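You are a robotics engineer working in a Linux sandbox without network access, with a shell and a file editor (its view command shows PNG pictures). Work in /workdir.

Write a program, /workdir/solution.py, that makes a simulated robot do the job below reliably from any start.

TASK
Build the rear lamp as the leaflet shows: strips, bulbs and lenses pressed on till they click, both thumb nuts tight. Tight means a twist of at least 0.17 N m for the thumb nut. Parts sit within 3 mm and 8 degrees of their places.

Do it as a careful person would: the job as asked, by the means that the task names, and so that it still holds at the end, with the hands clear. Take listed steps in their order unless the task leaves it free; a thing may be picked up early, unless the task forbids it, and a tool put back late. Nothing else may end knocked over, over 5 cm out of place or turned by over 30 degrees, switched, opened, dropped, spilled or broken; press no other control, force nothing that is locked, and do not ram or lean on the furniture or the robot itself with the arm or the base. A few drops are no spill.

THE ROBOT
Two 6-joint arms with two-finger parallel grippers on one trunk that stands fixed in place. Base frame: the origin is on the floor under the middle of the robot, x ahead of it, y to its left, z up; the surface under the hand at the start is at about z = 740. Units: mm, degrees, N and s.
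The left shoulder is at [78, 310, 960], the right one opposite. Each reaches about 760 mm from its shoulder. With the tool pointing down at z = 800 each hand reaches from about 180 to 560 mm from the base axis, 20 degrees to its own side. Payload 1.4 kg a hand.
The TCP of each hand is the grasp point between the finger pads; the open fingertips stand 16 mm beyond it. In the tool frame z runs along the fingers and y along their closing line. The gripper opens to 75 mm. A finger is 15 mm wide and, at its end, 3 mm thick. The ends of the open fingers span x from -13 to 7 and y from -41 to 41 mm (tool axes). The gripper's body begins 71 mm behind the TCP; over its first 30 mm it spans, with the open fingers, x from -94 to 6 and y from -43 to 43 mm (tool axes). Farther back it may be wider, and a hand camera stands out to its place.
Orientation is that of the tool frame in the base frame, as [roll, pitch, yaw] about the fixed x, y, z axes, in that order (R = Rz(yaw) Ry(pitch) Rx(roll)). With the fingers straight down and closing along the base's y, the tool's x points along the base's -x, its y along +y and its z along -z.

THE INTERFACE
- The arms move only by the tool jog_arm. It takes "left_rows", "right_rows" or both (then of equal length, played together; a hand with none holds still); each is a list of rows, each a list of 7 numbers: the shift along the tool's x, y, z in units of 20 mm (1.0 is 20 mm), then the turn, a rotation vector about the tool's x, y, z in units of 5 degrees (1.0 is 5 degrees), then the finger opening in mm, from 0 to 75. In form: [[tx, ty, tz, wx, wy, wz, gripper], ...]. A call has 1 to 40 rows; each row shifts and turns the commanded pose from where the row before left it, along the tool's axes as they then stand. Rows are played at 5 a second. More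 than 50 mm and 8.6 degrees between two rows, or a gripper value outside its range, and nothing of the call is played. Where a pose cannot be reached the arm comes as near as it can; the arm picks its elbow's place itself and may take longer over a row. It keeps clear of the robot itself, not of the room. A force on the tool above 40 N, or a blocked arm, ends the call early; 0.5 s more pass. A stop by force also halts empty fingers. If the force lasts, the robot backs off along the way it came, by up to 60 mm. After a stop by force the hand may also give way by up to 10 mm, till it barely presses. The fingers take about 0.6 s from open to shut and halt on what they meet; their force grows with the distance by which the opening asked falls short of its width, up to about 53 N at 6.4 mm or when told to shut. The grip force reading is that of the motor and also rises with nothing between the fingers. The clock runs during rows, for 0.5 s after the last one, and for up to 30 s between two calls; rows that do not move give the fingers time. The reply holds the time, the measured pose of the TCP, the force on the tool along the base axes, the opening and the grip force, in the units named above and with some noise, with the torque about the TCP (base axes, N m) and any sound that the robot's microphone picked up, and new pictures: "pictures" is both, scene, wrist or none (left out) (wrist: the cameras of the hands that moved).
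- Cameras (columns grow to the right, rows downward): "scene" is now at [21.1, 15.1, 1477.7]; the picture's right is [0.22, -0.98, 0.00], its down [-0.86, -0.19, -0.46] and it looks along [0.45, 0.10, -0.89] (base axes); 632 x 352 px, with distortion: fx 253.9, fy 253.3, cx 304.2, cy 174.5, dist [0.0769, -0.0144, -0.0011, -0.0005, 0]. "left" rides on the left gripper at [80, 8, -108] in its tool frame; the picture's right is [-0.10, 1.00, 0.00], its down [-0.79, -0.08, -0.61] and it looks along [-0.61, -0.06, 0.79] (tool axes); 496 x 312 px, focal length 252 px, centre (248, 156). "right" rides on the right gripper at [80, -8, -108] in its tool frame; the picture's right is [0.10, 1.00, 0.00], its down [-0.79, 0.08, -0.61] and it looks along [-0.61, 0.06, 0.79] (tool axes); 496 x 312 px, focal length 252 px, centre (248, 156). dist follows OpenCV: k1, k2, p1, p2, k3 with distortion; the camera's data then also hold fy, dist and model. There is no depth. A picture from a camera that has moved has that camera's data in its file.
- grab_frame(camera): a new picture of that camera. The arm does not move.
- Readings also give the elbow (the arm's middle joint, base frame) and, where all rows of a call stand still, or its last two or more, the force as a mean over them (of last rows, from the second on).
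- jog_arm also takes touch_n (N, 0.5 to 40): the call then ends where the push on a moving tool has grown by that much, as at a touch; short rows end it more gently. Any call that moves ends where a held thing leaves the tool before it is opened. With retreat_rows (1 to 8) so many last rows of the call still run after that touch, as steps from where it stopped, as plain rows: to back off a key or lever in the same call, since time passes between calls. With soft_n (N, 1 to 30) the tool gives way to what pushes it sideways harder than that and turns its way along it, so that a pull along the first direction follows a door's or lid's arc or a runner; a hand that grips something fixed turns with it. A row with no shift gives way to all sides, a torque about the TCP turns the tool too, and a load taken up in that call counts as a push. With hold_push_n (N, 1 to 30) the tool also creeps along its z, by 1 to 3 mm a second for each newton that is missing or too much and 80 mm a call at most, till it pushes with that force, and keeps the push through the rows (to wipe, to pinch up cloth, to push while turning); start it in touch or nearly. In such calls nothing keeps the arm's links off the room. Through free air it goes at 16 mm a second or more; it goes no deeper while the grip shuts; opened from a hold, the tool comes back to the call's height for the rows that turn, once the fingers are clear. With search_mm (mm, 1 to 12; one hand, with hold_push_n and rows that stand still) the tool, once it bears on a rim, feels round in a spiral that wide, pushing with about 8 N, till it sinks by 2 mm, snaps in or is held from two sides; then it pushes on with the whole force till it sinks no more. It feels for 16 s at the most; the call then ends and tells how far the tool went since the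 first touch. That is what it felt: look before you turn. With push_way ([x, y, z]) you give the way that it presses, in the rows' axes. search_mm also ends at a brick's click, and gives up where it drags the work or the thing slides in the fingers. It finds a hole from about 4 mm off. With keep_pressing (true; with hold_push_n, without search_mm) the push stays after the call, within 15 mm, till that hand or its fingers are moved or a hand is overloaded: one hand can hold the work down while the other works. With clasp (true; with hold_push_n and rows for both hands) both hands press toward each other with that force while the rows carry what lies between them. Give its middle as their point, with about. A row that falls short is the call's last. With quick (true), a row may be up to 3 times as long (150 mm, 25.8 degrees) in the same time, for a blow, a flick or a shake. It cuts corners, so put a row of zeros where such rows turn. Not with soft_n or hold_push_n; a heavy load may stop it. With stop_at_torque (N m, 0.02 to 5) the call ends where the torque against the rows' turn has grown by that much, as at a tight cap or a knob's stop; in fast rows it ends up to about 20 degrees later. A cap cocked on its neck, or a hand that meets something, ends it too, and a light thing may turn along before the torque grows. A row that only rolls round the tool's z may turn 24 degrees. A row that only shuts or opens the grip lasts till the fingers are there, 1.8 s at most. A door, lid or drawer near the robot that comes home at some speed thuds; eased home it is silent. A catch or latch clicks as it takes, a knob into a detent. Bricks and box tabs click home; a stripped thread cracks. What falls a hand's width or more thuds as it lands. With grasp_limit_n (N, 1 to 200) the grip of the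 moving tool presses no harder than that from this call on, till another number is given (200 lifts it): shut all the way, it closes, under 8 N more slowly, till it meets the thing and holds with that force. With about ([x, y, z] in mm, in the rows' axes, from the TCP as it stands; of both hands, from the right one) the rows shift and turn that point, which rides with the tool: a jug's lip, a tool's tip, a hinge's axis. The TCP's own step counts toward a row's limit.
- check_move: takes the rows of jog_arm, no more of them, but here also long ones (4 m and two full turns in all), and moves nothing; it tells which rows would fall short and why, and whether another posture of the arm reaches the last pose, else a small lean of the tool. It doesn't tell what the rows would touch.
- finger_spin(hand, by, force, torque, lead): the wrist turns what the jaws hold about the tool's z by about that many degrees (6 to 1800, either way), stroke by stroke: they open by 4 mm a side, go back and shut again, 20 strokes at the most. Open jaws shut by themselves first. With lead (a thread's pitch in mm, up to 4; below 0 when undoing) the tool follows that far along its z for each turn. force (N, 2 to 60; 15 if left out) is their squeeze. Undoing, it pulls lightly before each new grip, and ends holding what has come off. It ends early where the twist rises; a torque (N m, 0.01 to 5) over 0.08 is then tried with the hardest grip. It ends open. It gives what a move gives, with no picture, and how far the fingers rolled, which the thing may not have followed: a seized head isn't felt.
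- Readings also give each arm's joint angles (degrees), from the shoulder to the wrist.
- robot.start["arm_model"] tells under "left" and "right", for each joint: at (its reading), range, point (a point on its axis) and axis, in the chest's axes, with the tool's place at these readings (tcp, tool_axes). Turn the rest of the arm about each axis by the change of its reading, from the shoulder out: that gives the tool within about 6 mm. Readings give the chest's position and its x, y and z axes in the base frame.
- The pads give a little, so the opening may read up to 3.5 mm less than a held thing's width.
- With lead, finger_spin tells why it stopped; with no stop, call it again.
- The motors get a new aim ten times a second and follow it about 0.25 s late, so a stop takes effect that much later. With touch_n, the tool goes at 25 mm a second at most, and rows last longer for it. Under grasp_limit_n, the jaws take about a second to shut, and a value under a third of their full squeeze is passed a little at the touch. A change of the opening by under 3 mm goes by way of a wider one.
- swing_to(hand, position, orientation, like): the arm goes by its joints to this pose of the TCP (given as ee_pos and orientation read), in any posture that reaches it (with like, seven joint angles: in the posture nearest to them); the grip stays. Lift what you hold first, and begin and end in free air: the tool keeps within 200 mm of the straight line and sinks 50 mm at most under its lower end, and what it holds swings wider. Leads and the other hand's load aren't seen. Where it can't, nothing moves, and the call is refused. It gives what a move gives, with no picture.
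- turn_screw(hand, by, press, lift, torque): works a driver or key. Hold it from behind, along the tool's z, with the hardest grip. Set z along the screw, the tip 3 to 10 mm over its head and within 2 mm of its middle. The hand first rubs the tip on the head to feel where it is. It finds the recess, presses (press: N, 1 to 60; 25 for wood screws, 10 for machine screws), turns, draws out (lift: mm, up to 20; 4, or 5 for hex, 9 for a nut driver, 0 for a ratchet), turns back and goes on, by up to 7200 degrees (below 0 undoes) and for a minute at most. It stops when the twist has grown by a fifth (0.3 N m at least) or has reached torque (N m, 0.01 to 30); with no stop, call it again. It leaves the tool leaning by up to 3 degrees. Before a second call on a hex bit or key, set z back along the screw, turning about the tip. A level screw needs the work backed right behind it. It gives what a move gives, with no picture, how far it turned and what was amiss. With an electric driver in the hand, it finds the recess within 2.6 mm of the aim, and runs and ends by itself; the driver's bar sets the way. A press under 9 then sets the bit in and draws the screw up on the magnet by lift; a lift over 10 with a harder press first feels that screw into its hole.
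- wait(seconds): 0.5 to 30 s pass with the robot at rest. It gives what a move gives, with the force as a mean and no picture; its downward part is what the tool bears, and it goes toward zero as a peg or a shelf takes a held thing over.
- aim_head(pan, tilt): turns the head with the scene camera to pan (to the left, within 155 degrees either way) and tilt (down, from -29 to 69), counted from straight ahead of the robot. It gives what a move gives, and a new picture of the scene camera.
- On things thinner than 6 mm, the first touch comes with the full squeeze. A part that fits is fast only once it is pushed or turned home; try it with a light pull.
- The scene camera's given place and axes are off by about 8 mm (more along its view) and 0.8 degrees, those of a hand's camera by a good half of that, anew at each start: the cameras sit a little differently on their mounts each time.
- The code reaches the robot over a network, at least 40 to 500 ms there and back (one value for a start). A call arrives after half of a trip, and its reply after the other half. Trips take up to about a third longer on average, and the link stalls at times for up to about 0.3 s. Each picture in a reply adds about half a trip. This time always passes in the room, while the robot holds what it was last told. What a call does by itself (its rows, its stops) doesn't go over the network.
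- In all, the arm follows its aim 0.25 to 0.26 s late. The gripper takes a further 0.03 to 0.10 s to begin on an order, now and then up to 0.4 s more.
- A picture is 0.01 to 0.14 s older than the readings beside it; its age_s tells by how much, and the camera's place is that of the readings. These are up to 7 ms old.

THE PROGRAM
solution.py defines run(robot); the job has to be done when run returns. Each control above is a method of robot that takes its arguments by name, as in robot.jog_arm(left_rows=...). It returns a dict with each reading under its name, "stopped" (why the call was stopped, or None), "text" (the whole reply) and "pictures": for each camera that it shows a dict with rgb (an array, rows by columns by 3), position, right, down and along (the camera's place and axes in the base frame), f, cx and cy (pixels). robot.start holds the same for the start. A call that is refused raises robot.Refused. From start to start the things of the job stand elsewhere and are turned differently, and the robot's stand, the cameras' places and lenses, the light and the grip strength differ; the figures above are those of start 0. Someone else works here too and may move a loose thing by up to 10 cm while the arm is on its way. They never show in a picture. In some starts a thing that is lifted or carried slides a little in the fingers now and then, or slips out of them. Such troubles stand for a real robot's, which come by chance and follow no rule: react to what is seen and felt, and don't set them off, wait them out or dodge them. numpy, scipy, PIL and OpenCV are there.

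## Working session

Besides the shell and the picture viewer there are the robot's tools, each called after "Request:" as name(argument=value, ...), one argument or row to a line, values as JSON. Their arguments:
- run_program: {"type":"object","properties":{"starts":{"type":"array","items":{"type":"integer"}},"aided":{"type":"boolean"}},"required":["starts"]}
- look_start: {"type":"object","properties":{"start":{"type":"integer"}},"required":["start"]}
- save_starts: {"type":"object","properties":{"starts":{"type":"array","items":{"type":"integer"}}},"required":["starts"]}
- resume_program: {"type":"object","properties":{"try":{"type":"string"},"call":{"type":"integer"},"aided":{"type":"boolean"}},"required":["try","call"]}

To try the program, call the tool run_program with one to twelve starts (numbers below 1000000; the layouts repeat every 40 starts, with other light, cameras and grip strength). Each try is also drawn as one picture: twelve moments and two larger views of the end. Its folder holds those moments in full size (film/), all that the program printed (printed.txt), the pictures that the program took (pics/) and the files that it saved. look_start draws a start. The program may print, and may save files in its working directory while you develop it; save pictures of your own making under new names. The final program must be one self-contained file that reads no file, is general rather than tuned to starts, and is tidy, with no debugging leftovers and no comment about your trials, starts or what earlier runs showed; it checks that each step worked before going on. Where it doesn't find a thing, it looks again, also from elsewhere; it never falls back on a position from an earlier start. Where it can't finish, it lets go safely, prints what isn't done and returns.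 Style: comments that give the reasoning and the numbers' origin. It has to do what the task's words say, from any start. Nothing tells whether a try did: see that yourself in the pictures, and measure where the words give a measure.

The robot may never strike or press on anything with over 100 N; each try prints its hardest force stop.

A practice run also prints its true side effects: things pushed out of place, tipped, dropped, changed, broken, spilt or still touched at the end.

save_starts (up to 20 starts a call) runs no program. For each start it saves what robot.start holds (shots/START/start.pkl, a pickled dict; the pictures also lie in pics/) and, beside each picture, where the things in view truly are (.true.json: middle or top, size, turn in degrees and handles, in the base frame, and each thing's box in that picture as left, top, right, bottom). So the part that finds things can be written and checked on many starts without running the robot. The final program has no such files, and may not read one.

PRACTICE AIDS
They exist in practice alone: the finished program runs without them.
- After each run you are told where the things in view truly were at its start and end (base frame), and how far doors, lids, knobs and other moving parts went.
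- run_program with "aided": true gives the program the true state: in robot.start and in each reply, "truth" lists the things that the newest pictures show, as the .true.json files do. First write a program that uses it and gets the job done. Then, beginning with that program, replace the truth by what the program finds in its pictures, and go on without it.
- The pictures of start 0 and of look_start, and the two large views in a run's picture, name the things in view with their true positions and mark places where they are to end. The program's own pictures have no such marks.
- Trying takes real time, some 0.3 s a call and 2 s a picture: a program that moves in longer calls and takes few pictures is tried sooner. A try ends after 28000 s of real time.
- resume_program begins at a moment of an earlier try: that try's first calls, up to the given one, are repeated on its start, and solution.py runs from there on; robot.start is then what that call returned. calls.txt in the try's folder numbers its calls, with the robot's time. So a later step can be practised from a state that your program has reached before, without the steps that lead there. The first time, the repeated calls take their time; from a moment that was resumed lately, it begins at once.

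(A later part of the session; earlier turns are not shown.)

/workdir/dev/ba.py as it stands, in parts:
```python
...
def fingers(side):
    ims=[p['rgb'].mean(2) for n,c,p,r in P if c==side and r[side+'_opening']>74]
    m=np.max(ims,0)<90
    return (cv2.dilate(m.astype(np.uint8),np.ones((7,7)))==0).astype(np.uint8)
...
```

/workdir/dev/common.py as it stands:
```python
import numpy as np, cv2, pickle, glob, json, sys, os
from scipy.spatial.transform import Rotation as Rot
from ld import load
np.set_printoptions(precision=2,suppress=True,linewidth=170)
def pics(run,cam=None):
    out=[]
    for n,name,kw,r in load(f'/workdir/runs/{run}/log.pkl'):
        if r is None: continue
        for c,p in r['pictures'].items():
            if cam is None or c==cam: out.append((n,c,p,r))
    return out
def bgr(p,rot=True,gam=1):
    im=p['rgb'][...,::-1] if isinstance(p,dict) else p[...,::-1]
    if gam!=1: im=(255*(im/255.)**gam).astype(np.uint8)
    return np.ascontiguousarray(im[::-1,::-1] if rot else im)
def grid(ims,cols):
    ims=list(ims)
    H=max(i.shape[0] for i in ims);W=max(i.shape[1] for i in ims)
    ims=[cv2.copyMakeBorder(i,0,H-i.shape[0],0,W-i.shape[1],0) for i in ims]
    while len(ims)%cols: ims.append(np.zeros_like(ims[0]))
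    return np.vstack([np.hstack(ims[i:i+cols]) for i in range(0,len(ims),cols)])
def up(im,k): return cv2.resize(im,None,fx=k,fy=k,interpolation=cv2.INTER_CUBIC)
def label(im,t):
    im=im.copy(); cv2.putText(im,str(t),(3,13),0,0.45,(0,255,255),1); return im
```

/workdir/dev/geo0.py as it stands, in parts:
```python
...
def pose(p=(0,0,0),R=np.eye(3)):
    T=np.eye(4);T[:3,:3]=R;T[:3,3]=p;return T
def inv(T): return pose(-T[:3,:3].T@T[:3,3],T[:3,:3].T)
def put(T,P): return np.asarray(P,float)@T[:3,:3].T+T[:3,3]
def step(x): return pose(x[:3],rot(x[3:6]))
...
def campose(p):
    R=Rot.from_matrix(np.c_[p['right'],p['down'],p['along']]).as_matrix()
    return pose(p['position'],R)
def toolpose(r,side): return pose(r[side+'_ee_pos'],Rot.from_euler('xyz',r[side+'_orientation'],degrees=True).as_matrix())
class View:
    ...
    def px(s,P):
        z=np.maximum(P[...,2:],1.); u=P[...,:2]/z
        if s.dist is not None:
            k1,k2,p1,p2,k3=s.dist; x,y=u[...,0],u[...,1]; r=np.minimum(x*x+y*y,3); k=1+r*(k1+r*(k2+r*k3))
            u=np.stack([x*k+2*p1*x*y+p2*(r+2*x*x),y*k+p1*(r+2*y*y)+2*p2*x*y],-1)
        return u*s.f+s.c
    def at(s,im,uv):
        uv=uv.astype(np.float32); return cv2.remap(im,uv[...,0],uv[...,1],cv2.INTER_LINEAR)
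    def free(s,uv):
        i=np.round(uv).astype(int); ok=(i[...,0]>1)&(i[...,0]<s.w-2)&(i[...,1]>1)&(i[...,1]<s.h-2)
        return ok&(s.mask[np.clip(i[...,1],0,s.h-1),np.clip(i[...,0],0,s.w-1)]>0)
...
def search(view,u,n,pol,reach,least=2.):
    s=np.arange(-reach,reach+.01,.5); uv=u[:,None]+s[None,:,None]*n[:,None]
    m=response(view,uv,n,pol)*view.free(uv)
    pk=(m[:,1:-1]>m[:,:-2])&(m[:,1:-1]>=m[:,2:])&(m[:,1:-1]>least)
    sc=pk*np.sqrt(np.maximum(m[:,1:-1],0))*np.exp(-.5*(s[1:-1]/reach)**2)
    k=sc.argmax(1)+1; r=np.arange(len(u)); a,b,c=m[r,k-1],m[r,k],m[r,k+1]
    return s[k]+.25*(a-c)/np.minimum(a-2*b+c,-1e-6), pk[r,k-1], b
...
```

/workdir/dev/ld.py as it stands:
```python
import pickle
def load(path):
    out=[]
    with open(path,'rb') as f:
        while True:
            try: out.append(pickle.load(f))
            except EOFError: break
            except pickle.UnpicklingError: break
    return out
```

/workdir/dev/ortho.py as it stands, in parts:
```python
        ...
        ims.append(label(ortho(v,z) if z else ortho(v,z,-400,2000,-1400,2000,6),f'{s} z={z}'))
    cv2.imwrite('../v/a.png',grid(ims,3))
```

View /workdir/v/a.png

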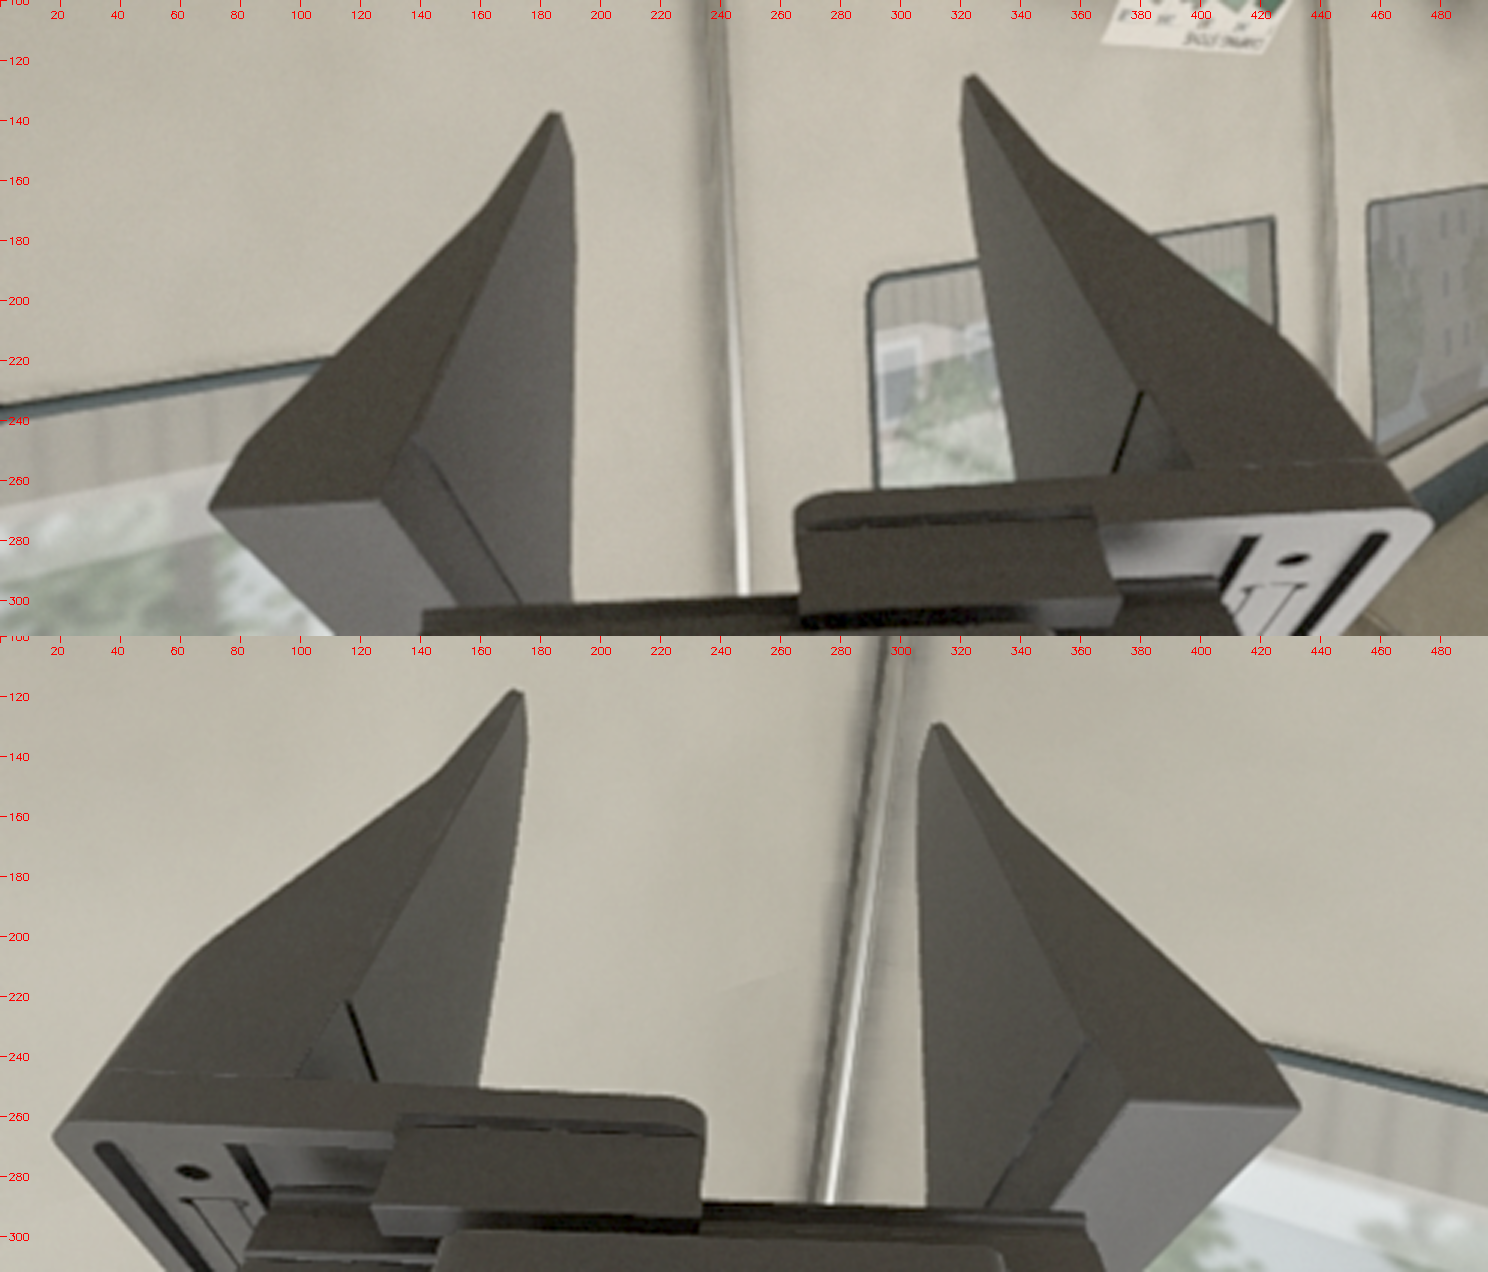

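```bash
cd /workdir/dev; export OMP_NUM_THREADS=1 OPENBLAS_NUM_THREADS=1; cat > fing.py <<'E'
from common import *
from geo0 import *
from scipy.optimize import least_squares
def mount(s):
    # from the printed camera data
    P=pics('006_start55','left' if s>0 else 'right'); side='left' if s>0 else 'right'
    X=[inv(toolpose(r,side))@campose(p) for n,c,p,r in P]
    R=Rot.from_matrix([x[:3,:3] for x in X]).mean().as_matrix()
    return pose((79.8,7.9*s,-107.9),R)
XL=mount(1); XR=mount(-1)
print(XL.round(4).tolist(),Rot.from_matrix(XL[:3,:3]).as_rotvec(degrees=True),Rot.from_matrix(XR[:3,:3]).as_rotvec(degrees=True))
sets=[]
for st in (55,41,43,44,47,64):
    for side,s in (('left',1),('right',-1)):
        P=pics(f'006_start{st}',side)[1:4]
        sets.append(dict(s=s,st=st,views=[(View(p),r[side+'_opening']) for n,c,p,r in P],X=XL if s>0 else XR,x=np.zeros(6)))
def sdf(v):
    g=v.rgb.mean(2); m=(g<0.62*np.median(g[:100])).astype(np.uint8)
    return cv2.distanceTransform(1-m,cv2.DIST_L2,5)-cv2.distanceTransform(m,cv2.DIST_L2,5)
A=[(95,295),(70,269),(82,247),(160,170),(183,138),(187,138),(191,152),(192,190),(191,255)]
B=[(337,255),(326,185),(320,140),(321,126),(325,125),(350,153),(430,214),(438,223),(470,265)]
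S0=sets[0]; v0=S0['views'][0][0]; D=[sdf(v) for v,g in S0['views']]
def vert(uv,sg,d): 
    P=put(XL,np.r_[(np.array(uv)-v0.c)/v0.f,1]*d); P[1]-=sg*37.5; return P
V=[]
for sg,poly in ((-1,A),(1,B)):
    for uv in poly:
        ds=np.arange(60,180,.5); c=[]
        for d in ds:
            P=vert(uv,sg,d); c.append(sum(abs(v.at(Dk,v.px(put(inv(XL),P+(0,sg*g/2,0)))[None,None])[0,0]) for (v,g),Dk in zip(S0['views'][1:],D[1:])))
        d=ds[np.argmin(c)]; V.append(vert(uv,sg,d)); print(uv,d,V[-1],np.min(c))
pickle.dump((XL,XR,V),open('fing0.pkl','wb'))
E
python3 fing.py
```

```text
[[-0.0976, -0.787, -0.6091, 79.8], [0.9952, -0.0765, -0.0605, 7.9], [0.001, -0.6121, 0.7907, -107.9], [0.0, 0.0, 0.0, 1.0]] [-28.4  -31.41  91.75] [-30.51 -27.76  81.09]
(95, 295) 104.5 [-23.15 -28.18 -60.69] 3.1985452
(70, 269) 85.5 [  3.32 -22.56 -63.89] 1.1875
(82, 247) 91.0 [  4.23 -22.02 -56.2 ] 0.70312494
(160, 170) 125.0 [  2.23  -5.84 -13.5 ] 0.34999996
(183, 138) 148.5 [ 1.15 -0.57 15.79] 1.109375
(187, 138) 143.5 [ 3.57  3.24 11.63] 1.3710332
(191, 152) 149.0 [-6.08  3.34 11.15] 1.1875
(192, 190) 146.0 [-21.71   3.09  -4.7 ] 1.84375
(191, 255) 143.5 [-49.     0.42 -29.09] 1.21875
(337, 255) 134.5 [-48.51   5.67 -33.95] 0.6640625
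(326, 185) 139.0 [-21.87   3.77  -7.89] 0.125
(320, 140) 144.0 [-4.99  3.53 11.42] 0.25
(321, 126) 140.0 [ 3.42  3.75 12.86] 0.5453125
(325, 125) 132.0 [7.99 3.97 6.28] 0.28750002
(350, 153) 116.0 [  5.45  10.35 -15.42] 0.2125
(430, 214) 86.0 [  5.66  25.56 -52.03] 0.76874995
(438, 223) 84.5 [  4.32  27.03 -54.85] 0.67499995
(470, 265) 73.5 [  3.61  28.   -69.23] 0.671875
```

```bash
cd /workdir/dev; export OMP_NUM_THREADS=1 OPENBLAS_NUM_THREADS=1; cat > fing2.py <<'E'
from common import *
from geo0 import *
from scipy.optimize import least_squares
XL,XR,V=pickle.load(open('fing0.pkl','rb')); V=np.array(V)
V[:,1]-=3; V[:9,1]=np.minimum(V[:9,1],0)
sets=[]
for st in (55,41,43,44,47,64):
    for side,s in (('left',1),('right',-1)):
        P=pics(f'006_start{st}',side)[1:4]
        sets.append(dict(s=s,st=st,views=[(View(p),r[side+'_opening']) for n,c,p,r in P],X=XL if s>0 else XR,x=np.zeros(6)))
W=[];SG=[];TT=[]
for b,sg in ((0,-1),(9,1)):
    for k in range(8):
        n=int(np.clip(np.linalg.norm(V[b+k]-V[b+k+1])/3,2,12))
        if k in (4,3) and np.linalg.norm(V[b+k]-V[b+k+1])<9: n=2
        for t in (np.arange(n)+.5)/n:
            w=np.zeros(18); w[b+k]=1-t; w[b+k+1]=t; W.append(w); SG.append(sg); w=np.zeros(18); w[b+k]=-1; w[b+k+1]=1; TT.append(w)
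W=np.array(W);SG=np.array(SG);TT=np.array(TT)
def pts(V,s,g): return (W@V+np.c_[0*SG,SG*g/2,0*SG])*(1,s,1)
def measure(S,reach):
    out=[]
    for v,g in S['views']:
        M=inv(S['X']@step(S['x'])); P=pts(V,S['s'],g); u=v.px(put(M,P)); d=v.px(put(M,P+0.01*(TT@V)*(1,S['s'],1)))-u
        n=np.c_[d[:,1],-d[:,0]]*S['s']; n/=np.linalg.norm(n,axis=1)[:,None]
        d,ok,b=search(v,u,n,-np.ones(len(u)),reach,8); ok&=v.free(u)
        out.append((ok,u+d[:,None]*n,n))
    return out
def resid(S,V,x):
    M=inv(S['X']@step(x))
    return np.concatenate([(((v.px(put(M,pts(V,S['s'],g)))-t)*n).sum(1))[ok] for (v,g),(ok,t,n) in zip(S['views'],S['obs'])])
SIG=np.array([4,4,6,.45,.45,.45])
V0=V.copy()
for S in sets:
    for reach in (30,20,12,8,5):
        S['obs']=measure(S,reach); S['x']=least_squares(lambda x:np.r_[resid(S,V,x),x/SIG*3],S['x'],loss='cauchy',f_scale=reach/5).x
for reach in (5,3,2,2):
    for S in sets: S['obs']=measure(S,reach)
    for it in range(4):
        n=54+6*len(sets); H=np.zeros((n,n)); g=np.zeros(n); R=[]
        for k,S in enumerate(sets):
            r=resid(S,V,S['x']); R.append(r); J=np.zeros((len(r),n))
            for j in range(54): J[:,j]=(resid(S,V+1e-3*np.eye(54)[j].reshape(18,3),S['x'])-r)/1e-3
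            for j in range(6): J[:,54+6*k+j]=(resid(S,V,S['x']+1e-3*np.eye(6)[j])-r)/1e-3
            w=1/(1+(r/(reach/4))**2)**2/0.4**2; H+=J.T@(J*w[:,None]); g+=J.T@(w*r)
        x=np.r_[(V-V0).ravel(),np.concatenate([S['x'] for S in sets])]; p=1/np.r_[np.full(54,15.),np.tile(SIG,len(sets))]**2
        p[[1*0+0,1,2,24,25,26,27,28,29,51,52,53]]=1/5**2
        dx=-np.linalg.solve(H+np.diag(p+0.3),g+p*x); V=V+dx[:54].reshape(18,3)
        for k,S in enumerate(sets): S['x']=S['x']+dx[54+6*k:60+6*k]
    print(np.median(np.abs(np.concatenate(R))),np.mean(np.abs(np.concatenate(R))<.7),len(np.concatenate(R))/36/len(W))
print(V)
for S in sets: print(S['st'],S['s'],S['x'],'tool frame',S['X'][:3,:3]@S['x'][:3],np.median(np.abs(resid(S,V,S['x']))).round(2),np.median(resid(S,V,S['x'])).round(2))
pickle.dump((V,[(S['st'],S['s'],S['X']@step(S['x'])) for S in sets]),open('fing1.pkl','wb'))
ims=[]
for S in (sets[2],sets[5]):
    for v,g in S['views'][::2]:
        im=up(bgr(v.rgb.astype(np.uint8),False,0.7),1.5); u=v.px(put(inv(S['X']@step(S['x'])),pts(V,S['s'],g)))
        for p in u: cv2.circle(im,tuple(np.round(((p+.5)*1.5-.5)*16).astype(int)),12,(0,255,0),-1,cv2.LINE_AA,4)
        ims.append(im[150:])
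cv2.imwrite('../v/a.png',grid(ims,2))
E
python3 fing2.py
```

```text
0.1113501479198931 0.9749864056552474 0.9730158730158731
0.08914299025504815 0.9922651933701657 0.9576719576719577
0.08595932612123805 0.9949860724233983 0.9497354497354498
0.08490983521674622 0.9935736239172953 0.9468253968253969
[[-23.79 -24.78 -62.45]
 [  6.34 -24.67 -62.52]
 [  6.33 -24.66 -54.63]
 [  6.26  -7.11 -12.85]
 [  5.89  -2.32  15.  ]
 [  5.3    0.06  15.05]
 [ -4.84   0.21  14.84]
 [-17.29   0.22   1.  ]
 [-46.84  -1.83 -31.33]
 [-48.86   2.52 -33.64]
 [-18.37   0.44  -0.08]
 [ -4.88   0.46  14.98]
 [  5.5    0.46  14.43]
 [  5.96   2.89  15.16]
 [  6.02   7.83 -12.65]
 [  6.21  22.82 -48.87]
 [  4.48  24.81 -52.89]
 [  4.    25.12 -69.29]]
55 1 [-2.61 -1.37  1.22  0.41 -0.17  0.25] tool frame [ 0.59 -2.56  1.8 ] 0.11 0.09
55 -1 [1.46 2.36 3.05 0.27 0.49 0.5 ] tool frame [-3.57  1.81  0.97] 0.06 0.03
41 1 [-4.48  0.16 -4.79 -0.09 -0.44 -0.09] tool frame [ 3.23 -4.18 -3.89] 0.1 -0.09
41 -1 [ 2.99 -0.76 -2.35  0.45 -0.05  0.06] tool frame [ 2.32  2.78 -1.39] 0.11 -0.1
43 1 [-4.7   1.42  2.07 -0.12  0.63  0.08] tool frame [-1.92 -4.91  0.76] 0.07 0.01
43 -1 [-3.01  2.59  0.54 -0.09  0.47 -0.46] tool frame [-2.66 -2.76 -1.16] 0.1 -0.09
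44 1 [ 1.12  3.   -9.87 -0.01  0.35  0.09] tool frame [ 3.54  1.48 -9.64] 0.08 0.05
44 -1 [ 2.13 -0.57  1.55 -0.25 -0.03  0.28] tool frame [-0.29  2.16  1.58] 0.09 -0.05
47 1 [ 4.95 -2.29 -0.58 -0.46  0.18 -0.29] tool frame [1.68 5.13 0.95] 0.09 0.02
47 -1 [-2.33  4.25 -2.67 -0.07 -0.4   0.33] tool frame [-1.94 -2.15 -4.72] 0.09 0.01
64 1 [ 0.19  0.94 -2.79 -0.06  0.17  0.28] tool frame [ 0.94  0.29 -2.78] 0.06 -0.01
64 -1 [ 0.43  2.4   4.94 -0.21  0.05  0.05] tool frame [-4.86  0.9   2.44] 0.08 0.05
```

```bash
cd /workdir; ls; ls dev runs runs/006_start41 | head -120; wc -l dev/*.py
```

```text
dev
lay.py
lay2.py
pics
runs
shots
solution.py
src
start0
v
dev:
arm0.py
ba.pkl
ba.py
ba2.pkl
ba2.py
base0.py
cal1.py
common.py
fing.py
fing0.pkl
fing1.pkl
fing2.py
geo0.py
kin0.py
ld.py
logwrap.py
mont.py
ortho.py

runs:
002_start1
004_start0
005_start0
005_start40
005_start80
006_start41
006_start43
006_start44
006_start47
006_start55
006_start64

runs/006_start41:
calls.txt
film
film.png
log.pkl
pics
printed.txt
solution.py
   62 dev/arm0.py
   34 dev/ba.py
   34 dev/ba2.py
   33 dev/base0.py
   31 dev/cal1.py
   24 dev/common.py
   32 dev/fing.py
   59 dev/fing2.py
  111 dev/geo0.py
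   14 dev/kin0.py
    9 dev/ld.py
   15 dev/logwrap.py
   16 dev/mont.py
   15 dev/ortho.py
  489 total
```

```bash
cd /workdir; cat dev/arm0.py; cat dev/geo0.py; cat dev/common.py dev/ld.py dev/logwrap.py
```

```text
import numpy as np, cv2
from scipy.spatial.transform import Rotation as Rot
np.set_printoptions(precision=2,suppress=True,linewidth=160)
DOWN=np.diag([-1.,1,-1])
def rot(v): return Rot.from_rotvec(np.radians(np.asarray(v,float))).as_matrix()
def pose(p=(0,0,0),R=np.eye(3)):
    T=np.eye(4);T[:3,:3]=R;T[:3,3]=p;return T
def inv(T): return pose(-T[:3,:3].T@T[:3,3],T[:3,:3].T)
def put(T,P): return np.asarray(P,float)@T[:3,:3].T+T[:3,3]
def step(x): return pose(x[:3],rot(x[3:6]))
def gap(A,B):
    D=inv(A)@B; return np.r_[D[:3,3],Rot.from_matrix(D[:3,:3]).as_rotvec(degrees=True)]
def tool(p,yaw=0,tilt=0): return pose(p,rot((0,0,yaw))@rot((0,-tilt,0))@DOWN)
LO=np.array([-148,-88,15,-88,2,-118.]);HI=np.array([173,118,175,88,178,118.])
def fk(s,q):
    T=pose((60,300*s,960),rot((0,0,-s*q[0])))@pose((20,0,0),rot((0,q[1],0)))@pose((0,0,264),rot((0,q[2]-90,0)))@pose((245,0,60),rot((0,q[3]-90,0)))@pose((0,0,-74),rot((s*(q[4]-90),0,0))@rot((0,0,s*q[5])))
    return T@pose((-44,0,-166.3),DOWN)
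def ik(s,T):
    W=put(T,(-44,0,-166.3))-(60,300*s,960); az=np.degrees(np.arctan2(W[1],W[0]))
    Q=rot((0,0,-az))@T[:3,:3]@DOWN
    a=-np.arcsin(np.clip(Q[1,2],-1,1)); ph=np.arctan2(Q[0,2],Q[2,2]); b=np.arctan2(Q[1,0],Q[1,1])
    r=np.hypot(W[0],W[1])+74*np.sin(ph)-20; z=W[2]+74*np.cos(ph); d=np.hypot(r,z); l1,l2=264,np.hypot(245,60)
    if d>l1+l2-1: return None
    q2=90-np.degrees(np.arctan2(z,r)+np.arccos(np.clip((l1*l1+d*d-l2*l2)/(2*l1*d),-1,1)))
    q3=193.76-np.degrees(np.arccos(np.clip((l1*l1+l2*l2-d*d)/(2*l1*l2),-1,1)))
    q=np.array([-s*az,q2,q3,np.degrees(ph)-q2-q3+180,90+s*np.degrees(a),s*np.degrees(b)])
    return q if ((q>LO+2)&(q<HI-2)).all() else None
class Arm:
    def __init__(s,robot,side):
        s.r=robot;s.side=side;s.s=1 if side=='left' else -1;s.last=robot.start
        s.cmd=s.read(); s.g=75.; s.base=np.array([60,300.*s.s])
    def read(s): return pose(s.last[s.side+'_ee_pos'],Rot.from_euler('xyz',s.last[s.side+'_orientation'],degrees=True).as_matrix())
    def q(s): return np.delete(np.array(s.last[s.side+'_joint angles']),2)
    def play(s,path,g=None,still=0,**kw):
        s.g=s.g if g is None else g; path=list(path)+[path[-1] if len(path) else s.cmd]*still
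        while path:
            part,path=path[:40],path[40:]; rows=[]
            for T in part:
                d=gap(s.cmd,T); rows.append([*map(float,d[:3]/20),*map(float,d[3:]/5),float(s.g)]); s.cmd=T
            k=dict(kw)
            if path: k.pop('pictures',None)
            s.last=s.r.jog_arm(**{s.side+'_rows':rows},**k)
            odd=[l for l in s.last['text'].split('\n') if not l.startswith(('left_','right_','chest','head','t:')) and 'allow' not in l]
            if odd: print(s.side,s.last['t'],odd)
            if s.last['stopped'] or any('out of reach' in l for l in odd):
                s.cmd=s.read(); break
        return s.last
    def line(s,T,mm=30,deg=7,**kw):
        d=gap(s.cmd,T); n=int(max(1,np.ceil(np.linalg.norm(d[:3])/mm),np.ceil(np.linalg.norm(d[3:])/deg)))
        return s.play([s.cmd@step(d*(i+1)/n) for i in range(n)],**kw)
    def jpath(s,q0,q1):
        for n in range(1,200):
            P=[fk(s.s,q0+(q1-q0)*i/n) for i in range(n+1)]
            D=np.array([gap(a,b) for a,b in zip(P,P[1:])])
            if np.linalg.norm(D[:,:3],axis=1).max()<45 and np.linalg.norm(D[:,3:],axis=1).max()<8: return P[1:]
    def go(s,T,**kw):
        q1=ik(s.s,T); q0=ik(s.s,s.cmd)
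        if q0 is None: q0=s.q()
        if q1 is None: return None
        return s.play(s.jpath(q0,q1),**kw)
    def polar(s,az,r,z,turn=0,tilt=0):
        return tool([*(s.base+r*np.array([np.cos(np.radians(az)),np.sin(np.radians(az))])),z],az+turn,tilt)
import numpy as np, cv2
from scipy.spatial.transform import Rotation as Rot
def rot(v): return Rot.from_rotvec(np.radians(np.asarray(v,float))).as_matrix()
def pose(p=(0,0,0),R=np.eye(3)):
    T=np.eye(4);T[:3,:3]=R;T[:3,3]=p;return T
def inv(T): return pose(-T[:3,:3].T@T[:3,3],T[:3,:3].T)
def put(T,P): return np.asarray(P,float)@T[:3,:3].T+T[:3,3]
def step(x): return pose(x[:3],rot(x[3:6]))
def gap(A,B):
    D=inv(A)@B; return np.r_[D[:3,3],Rot.from_matrix(D[:3,:3]).as_rotvec(degrees=True)]
def campose(p):
    R=Rot.from_matrix(np.c_[p['right'],p['down'],p['along']]).as_matrix()
    return pose(p['position'],R)
def toolpose(r,side): return pose(r[side+'_ee_pos'],Rot.from_euler('xyz',r[side+'_orientation'],degrees=True).as_matrix())
class View:
    def __init__(s,p,blur=0.8):
        s.rgb=p['rgb'].astype(np.float32); s.T=campose(p)
        s.f=np.array([p['f'],p.get('fy',p['f'])]); s.c=np.array([p['cx'],p['cy']])-0.5; s.dist=p.get('dist')
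        s.h,s.w=s.rgb.shape[:2]
        im=cv2.GaussianBlur(s.rgb,(0,0),blur)
        s.gx=cv2.Scharr(im,cv2.CV_32F,1,0)/32; s.gy=cv2.Scharr(im,cv2.CV_32F,0,1)/32
        s.mask=np.ones((s.h,s.w),np.uint8)
    def px(s,P):
        z=np.maximum(P[...,2:],1.); u=P[...,:2]/z
        if s.dist is not None:
            k1,k2,p1,p2,k3=s.dist; x,y=u[...,0],u[...,1]; r=np.minimum(x*x+y*y,3); k=1+r*(k1+r*(k2+r*k3))
            u=np.stack([x*k+2*p1*x*y+p2*(r+2*x*x),y*k+p1*(r+2*y*y)+2*p2*x*y],-1)
        return u*s.f+s.c
    def at(s,im,uv):
        uv=uv.astype(np.float32); return cv2.remap(im,uv[...,0],uv[...,1],cv2.INTER_LINEAR)
    def free(s,uv):
        i=np.round(uv).astype(int); ok=(i[...,0]>1)&(i[...,0]<s.w-2)&(i[...,1]>1)&(i[...,1]<s.h-2)
        return ok&(s.mask[np.clip(i[...,1],0,s.h-1),np.clip(i[...,0],0,s.w-1)]>0)
# edges: rows of P(3), na(3), nb(3), contrast (+1 body brighter, -1 darker, 0 any)
def ring(profile,at=(0,0),n=32,pol=0):
    """profile from bottom to top: (r,z); returns edges of each circle"""
    a=(np.arange(n)+.5)*2*np.pi/n; e=np.c_[np.cos(a),np.sin(a),0*a]; z=np.array([0,0,1.])
    pr=np.array(profile,float); d=np.diff(pr,axis=0); N=np.c_[d[:,1],-d[:,0]]; N/=np.linalg.norm(N,axis=1)[:,None]
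    out=[]
    for i in range(1,len(pr)-1):
        out.append(np.c_[e*pr[i,0]+z*pr[i,1]+[*at,0],e*N[i-1,0]+z*N[i-1,1],e*N[i,0]+z*N[i,1],np.full(n,pol)])
    return np.vstack(out)
def rect(profile,half,at=(0,0),ds=4,pol=0,trim=2):
    pr=np.array(profile,float); d=np.diff(pr,axis=0); N=np.c_[d[:,1],-d[:,0]]; N/=np.linalg.norm(N,axis=1)[:,None]
    out=[];z=np.array([0,0,1.])
    for ax in (0,1):
        L=half[1-ax]-trim; k=np.linspace(-1,1,int(2*round(L)/ds)+2)*L
        for sg in (-1,1):
            e=np.eye(3)[ax]*sg; t=np.eye(3)[1-ax]
            for i in range(1,len(pr)-1):
                P=e*(half[ax]+pr[i,0])+z*pr[i,1]+[*at,0]+k[:,None]*t
                out.append(np.c_[P,np.tile(np.r_[e*N[i-1,0]+z*N[i-1,1],e*N[i,0]+z*N[i,1],pol],(len(k),1))])
    return np.vstack(out)
def outline(view,E,M):
    """silhouette samples of edges E under M (object to camera): index, pixel, outward normal"""
    eye=inv(M)[:3,3]; v=eye-E[:,:3]
    fa=(v*E[:,3:6]).sum(1);fb=(v*E[:,6:9]).sum(1)
    i=np.where(fa*fb<0)[0]; E=E[i]
    t=np.cross(E[:,3:6],E[:,6:9]); t/=np.linalg.norm(t,axis=1)[:,None]
    Pc=put(M,E[:,:3]); u=view.px(Pc); d=view.px(put(M,E[:,:3]+0.1*t))-u
    n=np.c_[d[:,1],-d[:,0]]; n/=np.linalg.norm(n,axis=1)[:,None]+1e-12
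    o=view.px(put(M,E[:,:3]+0.1*(E[:,3:6]+E[:,6:9])))-u
    n*=np.sign((n*o).sum(1))[:,None]
    ok=view.free(u)&(Pc[:,2]>30)
    return i[ok],u[ok],n[ok]
def response(view,uv,n,pol):
    gx=view.at(view.gx,uv);gy=view.at(view.gy,uv)
    g=gx*n[:,None,None,0]+gy*n[:,None,None,1]; t=gx*n[:,None,None,1]-gy*n[:,None,None,0]
    m=np.where(pol[:,None]==0,np.sqrt((g**2).mean(-1)),-pol[:,None]*g.mean(-1))
    return m-0.5*np.sqrt((t**2).mean(-1))
def search(view,u,n,pol,reach,least=2.):
    s=np.arange(-reach,reach+.01,.5); uv=u[:,None]+s[None,:,None]*n[:,None]
    m=response(view,uv,n,pol)*view.free(uv)
    pk=(m[:,1:-1]>m[:,:-2])&(m[:,1:-1]>=m[:,2:])&(m[:,1:-1]>least)
    sc=pk*np.sqrt(np.maximum(m[:,1:-1],0))*np.exp(-.5*(s[1:-1]/reach)**2)
    k=sc.argmax(1)+1; r=np.arange(len(u)); a,b,c=m[r,k-1],m[r,k],m[r,k+1]
    return s[k]+.25*(a-c)/np.minimum(a-2*b+c,-1e-6), pk[r,k-1], b
def fit(view,E,M,sig,reaches=(6,4,3,2,2),about=None):
    x=np.zeros(6); A=np.eye(4) if about is None else pose(about)
    f=lambda x: M@A@step(x)@inv(A)
    for reach in reaches:
        i,u,n=outline(view,E,f(x)); d,ok,b=search(view,u,n,E[i,9],reach)
        tot=len(i); i,u,n,d=i[ok],u[ok],n[ok],d[ok]; tgt=u+d[:,None]*n
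        res=lambda x:((view.px(put(f(x),E[i,:3]))-tgt)*n).sum(1)
        for it in range(4):
            r=res(x); J=np.stack([(res(x+1e-3*e)-r)/1e-3 for e in np.eye(6)],1)
            w=1/(1+(r/(reach/4))**2)**2/0.5**2
            H=J.T@(J*w[:,None])+np.diag(1/np.asarray(sig,float)**2)
            x=x-np.linalg.solve(H,J.T@(w*r)+x/np.asarray(sig,float)**2)
    r=res(x)
    return f(x),dict(i=i,tgt=tgt,n=n,r=r,tot=tot,good=(abs(r)<0.8).sum()/max(tot,1),H=H)
def coarse(view,E,Ms,reach,stride=2):
    best=(-1,)
    sh=np.arange(-reach,reach+1,stride); S=np.stack(np.meshgrid(sh,sh),-1).reshape(-1,2)
    im=cv2.GaussianBlur(view.rgb.mean(2),(0,0),1.3); gx=cv2.Scharr(im,cv2.CV_32F,1,0)/32; gy=cv2.Scharr(im,cv2.CV_32F,0,1)/32
    k=view.mask/(np.hypot(gx,gy)+4); gx=(gx*k).astype(np.float32); gy=(gy*k).astype(np.float32)
    for M in Ms:
        i,u,n=outline(view,E,M)
        if len(i)<10: continue
        uv=u[:,None]+S[None]; g=-(view.at(gx,uv)*n[:,:1]+view.at(gy,uv)*n[:,1:])*E[i,9:10]
        sc=g.sum(0); k=sc.argmax()
        if sc[k]>best[0]: best=(sc[k],M,i,u+S[k],n)
    _,M,i,tgt,n=best
    from scipy.optimize import least_squares
    x=least_squares(lambda x:np.r_[(view.px(put(M@step(x),E[i,:3]))-tgt).ravel(),x/5],np.zeros(6)).x
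    return M@step(x)
def draw(view,E,M,k=2,im=None,col=(0,255,0),gam=0.7):
    if im is None: im=cv2.resize((255*(view.rgb[...,::-1]/255)**gam).astype(np.uint8),None,fx=k,fy=k,interpolation=cv2.INTER_CUBIC)
    i,u,n=outline(view,E,M)
    for p in u: cv2.circle(im,tuple(np.round(((p+.5)*k-.5)*16).astype(int)),12,col,-1,cv2.LINE_AA,4)
    return im
import numpy as np, cv2, pickle, glob, json, sys, os
from scipy.spatial.transform import Rotation as Rot
from ld import load
np.set_printoptions(precision=2,suppress=True,linewidth=170)
def pics(run,cam=None):
    out=[]
    for n,name,kw,r in load(f'/workdir/runs/{run}/log.pkl'):
        if r is None: continue
        for c,p in r['pictures'].items():
            if cam is None or c==cam: out.append((n,c,p,r))
    return out
def bgr(p,rot=True,gam=1):
    im=p['rgb'][...,::-1] if isinstance(p,dict) else p[...,::-1]
    if gam!=1: im=(255*(im/255.)**gam).astype(np.uint8)
    return np.ascontiguousarray(im[::-1,::-1] if rot else im)
def grid(ims,cols):
    ims=list(ims)
    H=max(i.shape[0] for i in ims);W=max(i.shape[1] for i in ims)
    ims=[cv2.copyMakeBorder(i,0,H-i.shape[0],0,W-i.shape[1],0) for i in ims]
    while len(ims)%cols: ims.append(np.zeros_like(ims[0]))
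    return np.vstack([np.hstack(ims[i:i+cols]) for i in range(0,len(ims),cols)])
def up(im,k): return cv2.resize(im,None,fx=k,fy=k,interpolation=cv2.INTER_CUBIC)
def label(im,t):
    im=im.copy(); cv2.putText(im,str(t),(3,13),0,0.45,(0,255,255),1); return im
import pickle
def load(path):
    out=[]
    with open(path,'rb') as f:
        while True:
            try: out.append(pickle.load(f))
            except EOFError: break
            except pickle.UnpicklingError: break
    return out
import pickle as _pk
class Logged:
    """development only: records every call and reply"""
    def __init__(s,robot):
        s._r=robot; s.start=robot.start; s.Refused=robot.Refused
        s._f=open('log.pkl','wb'); s._n=0; s._put('start',{},robot.start)
    def _put(s,name,kw,r):
        _pk.dump((s._n,name,kw,r),s._f); s._f.flush(); s._n+=1
    def note(s,*a):
        _pk.dump((s._n-1,'note',a,None),s._f); s._f.flush()
    def __getattr__(s,name):
        fn=getattr(s._r,name)
        def call(**kw):
            r=fn(**kw); s._put(name,kw,r); return r
        return call
```

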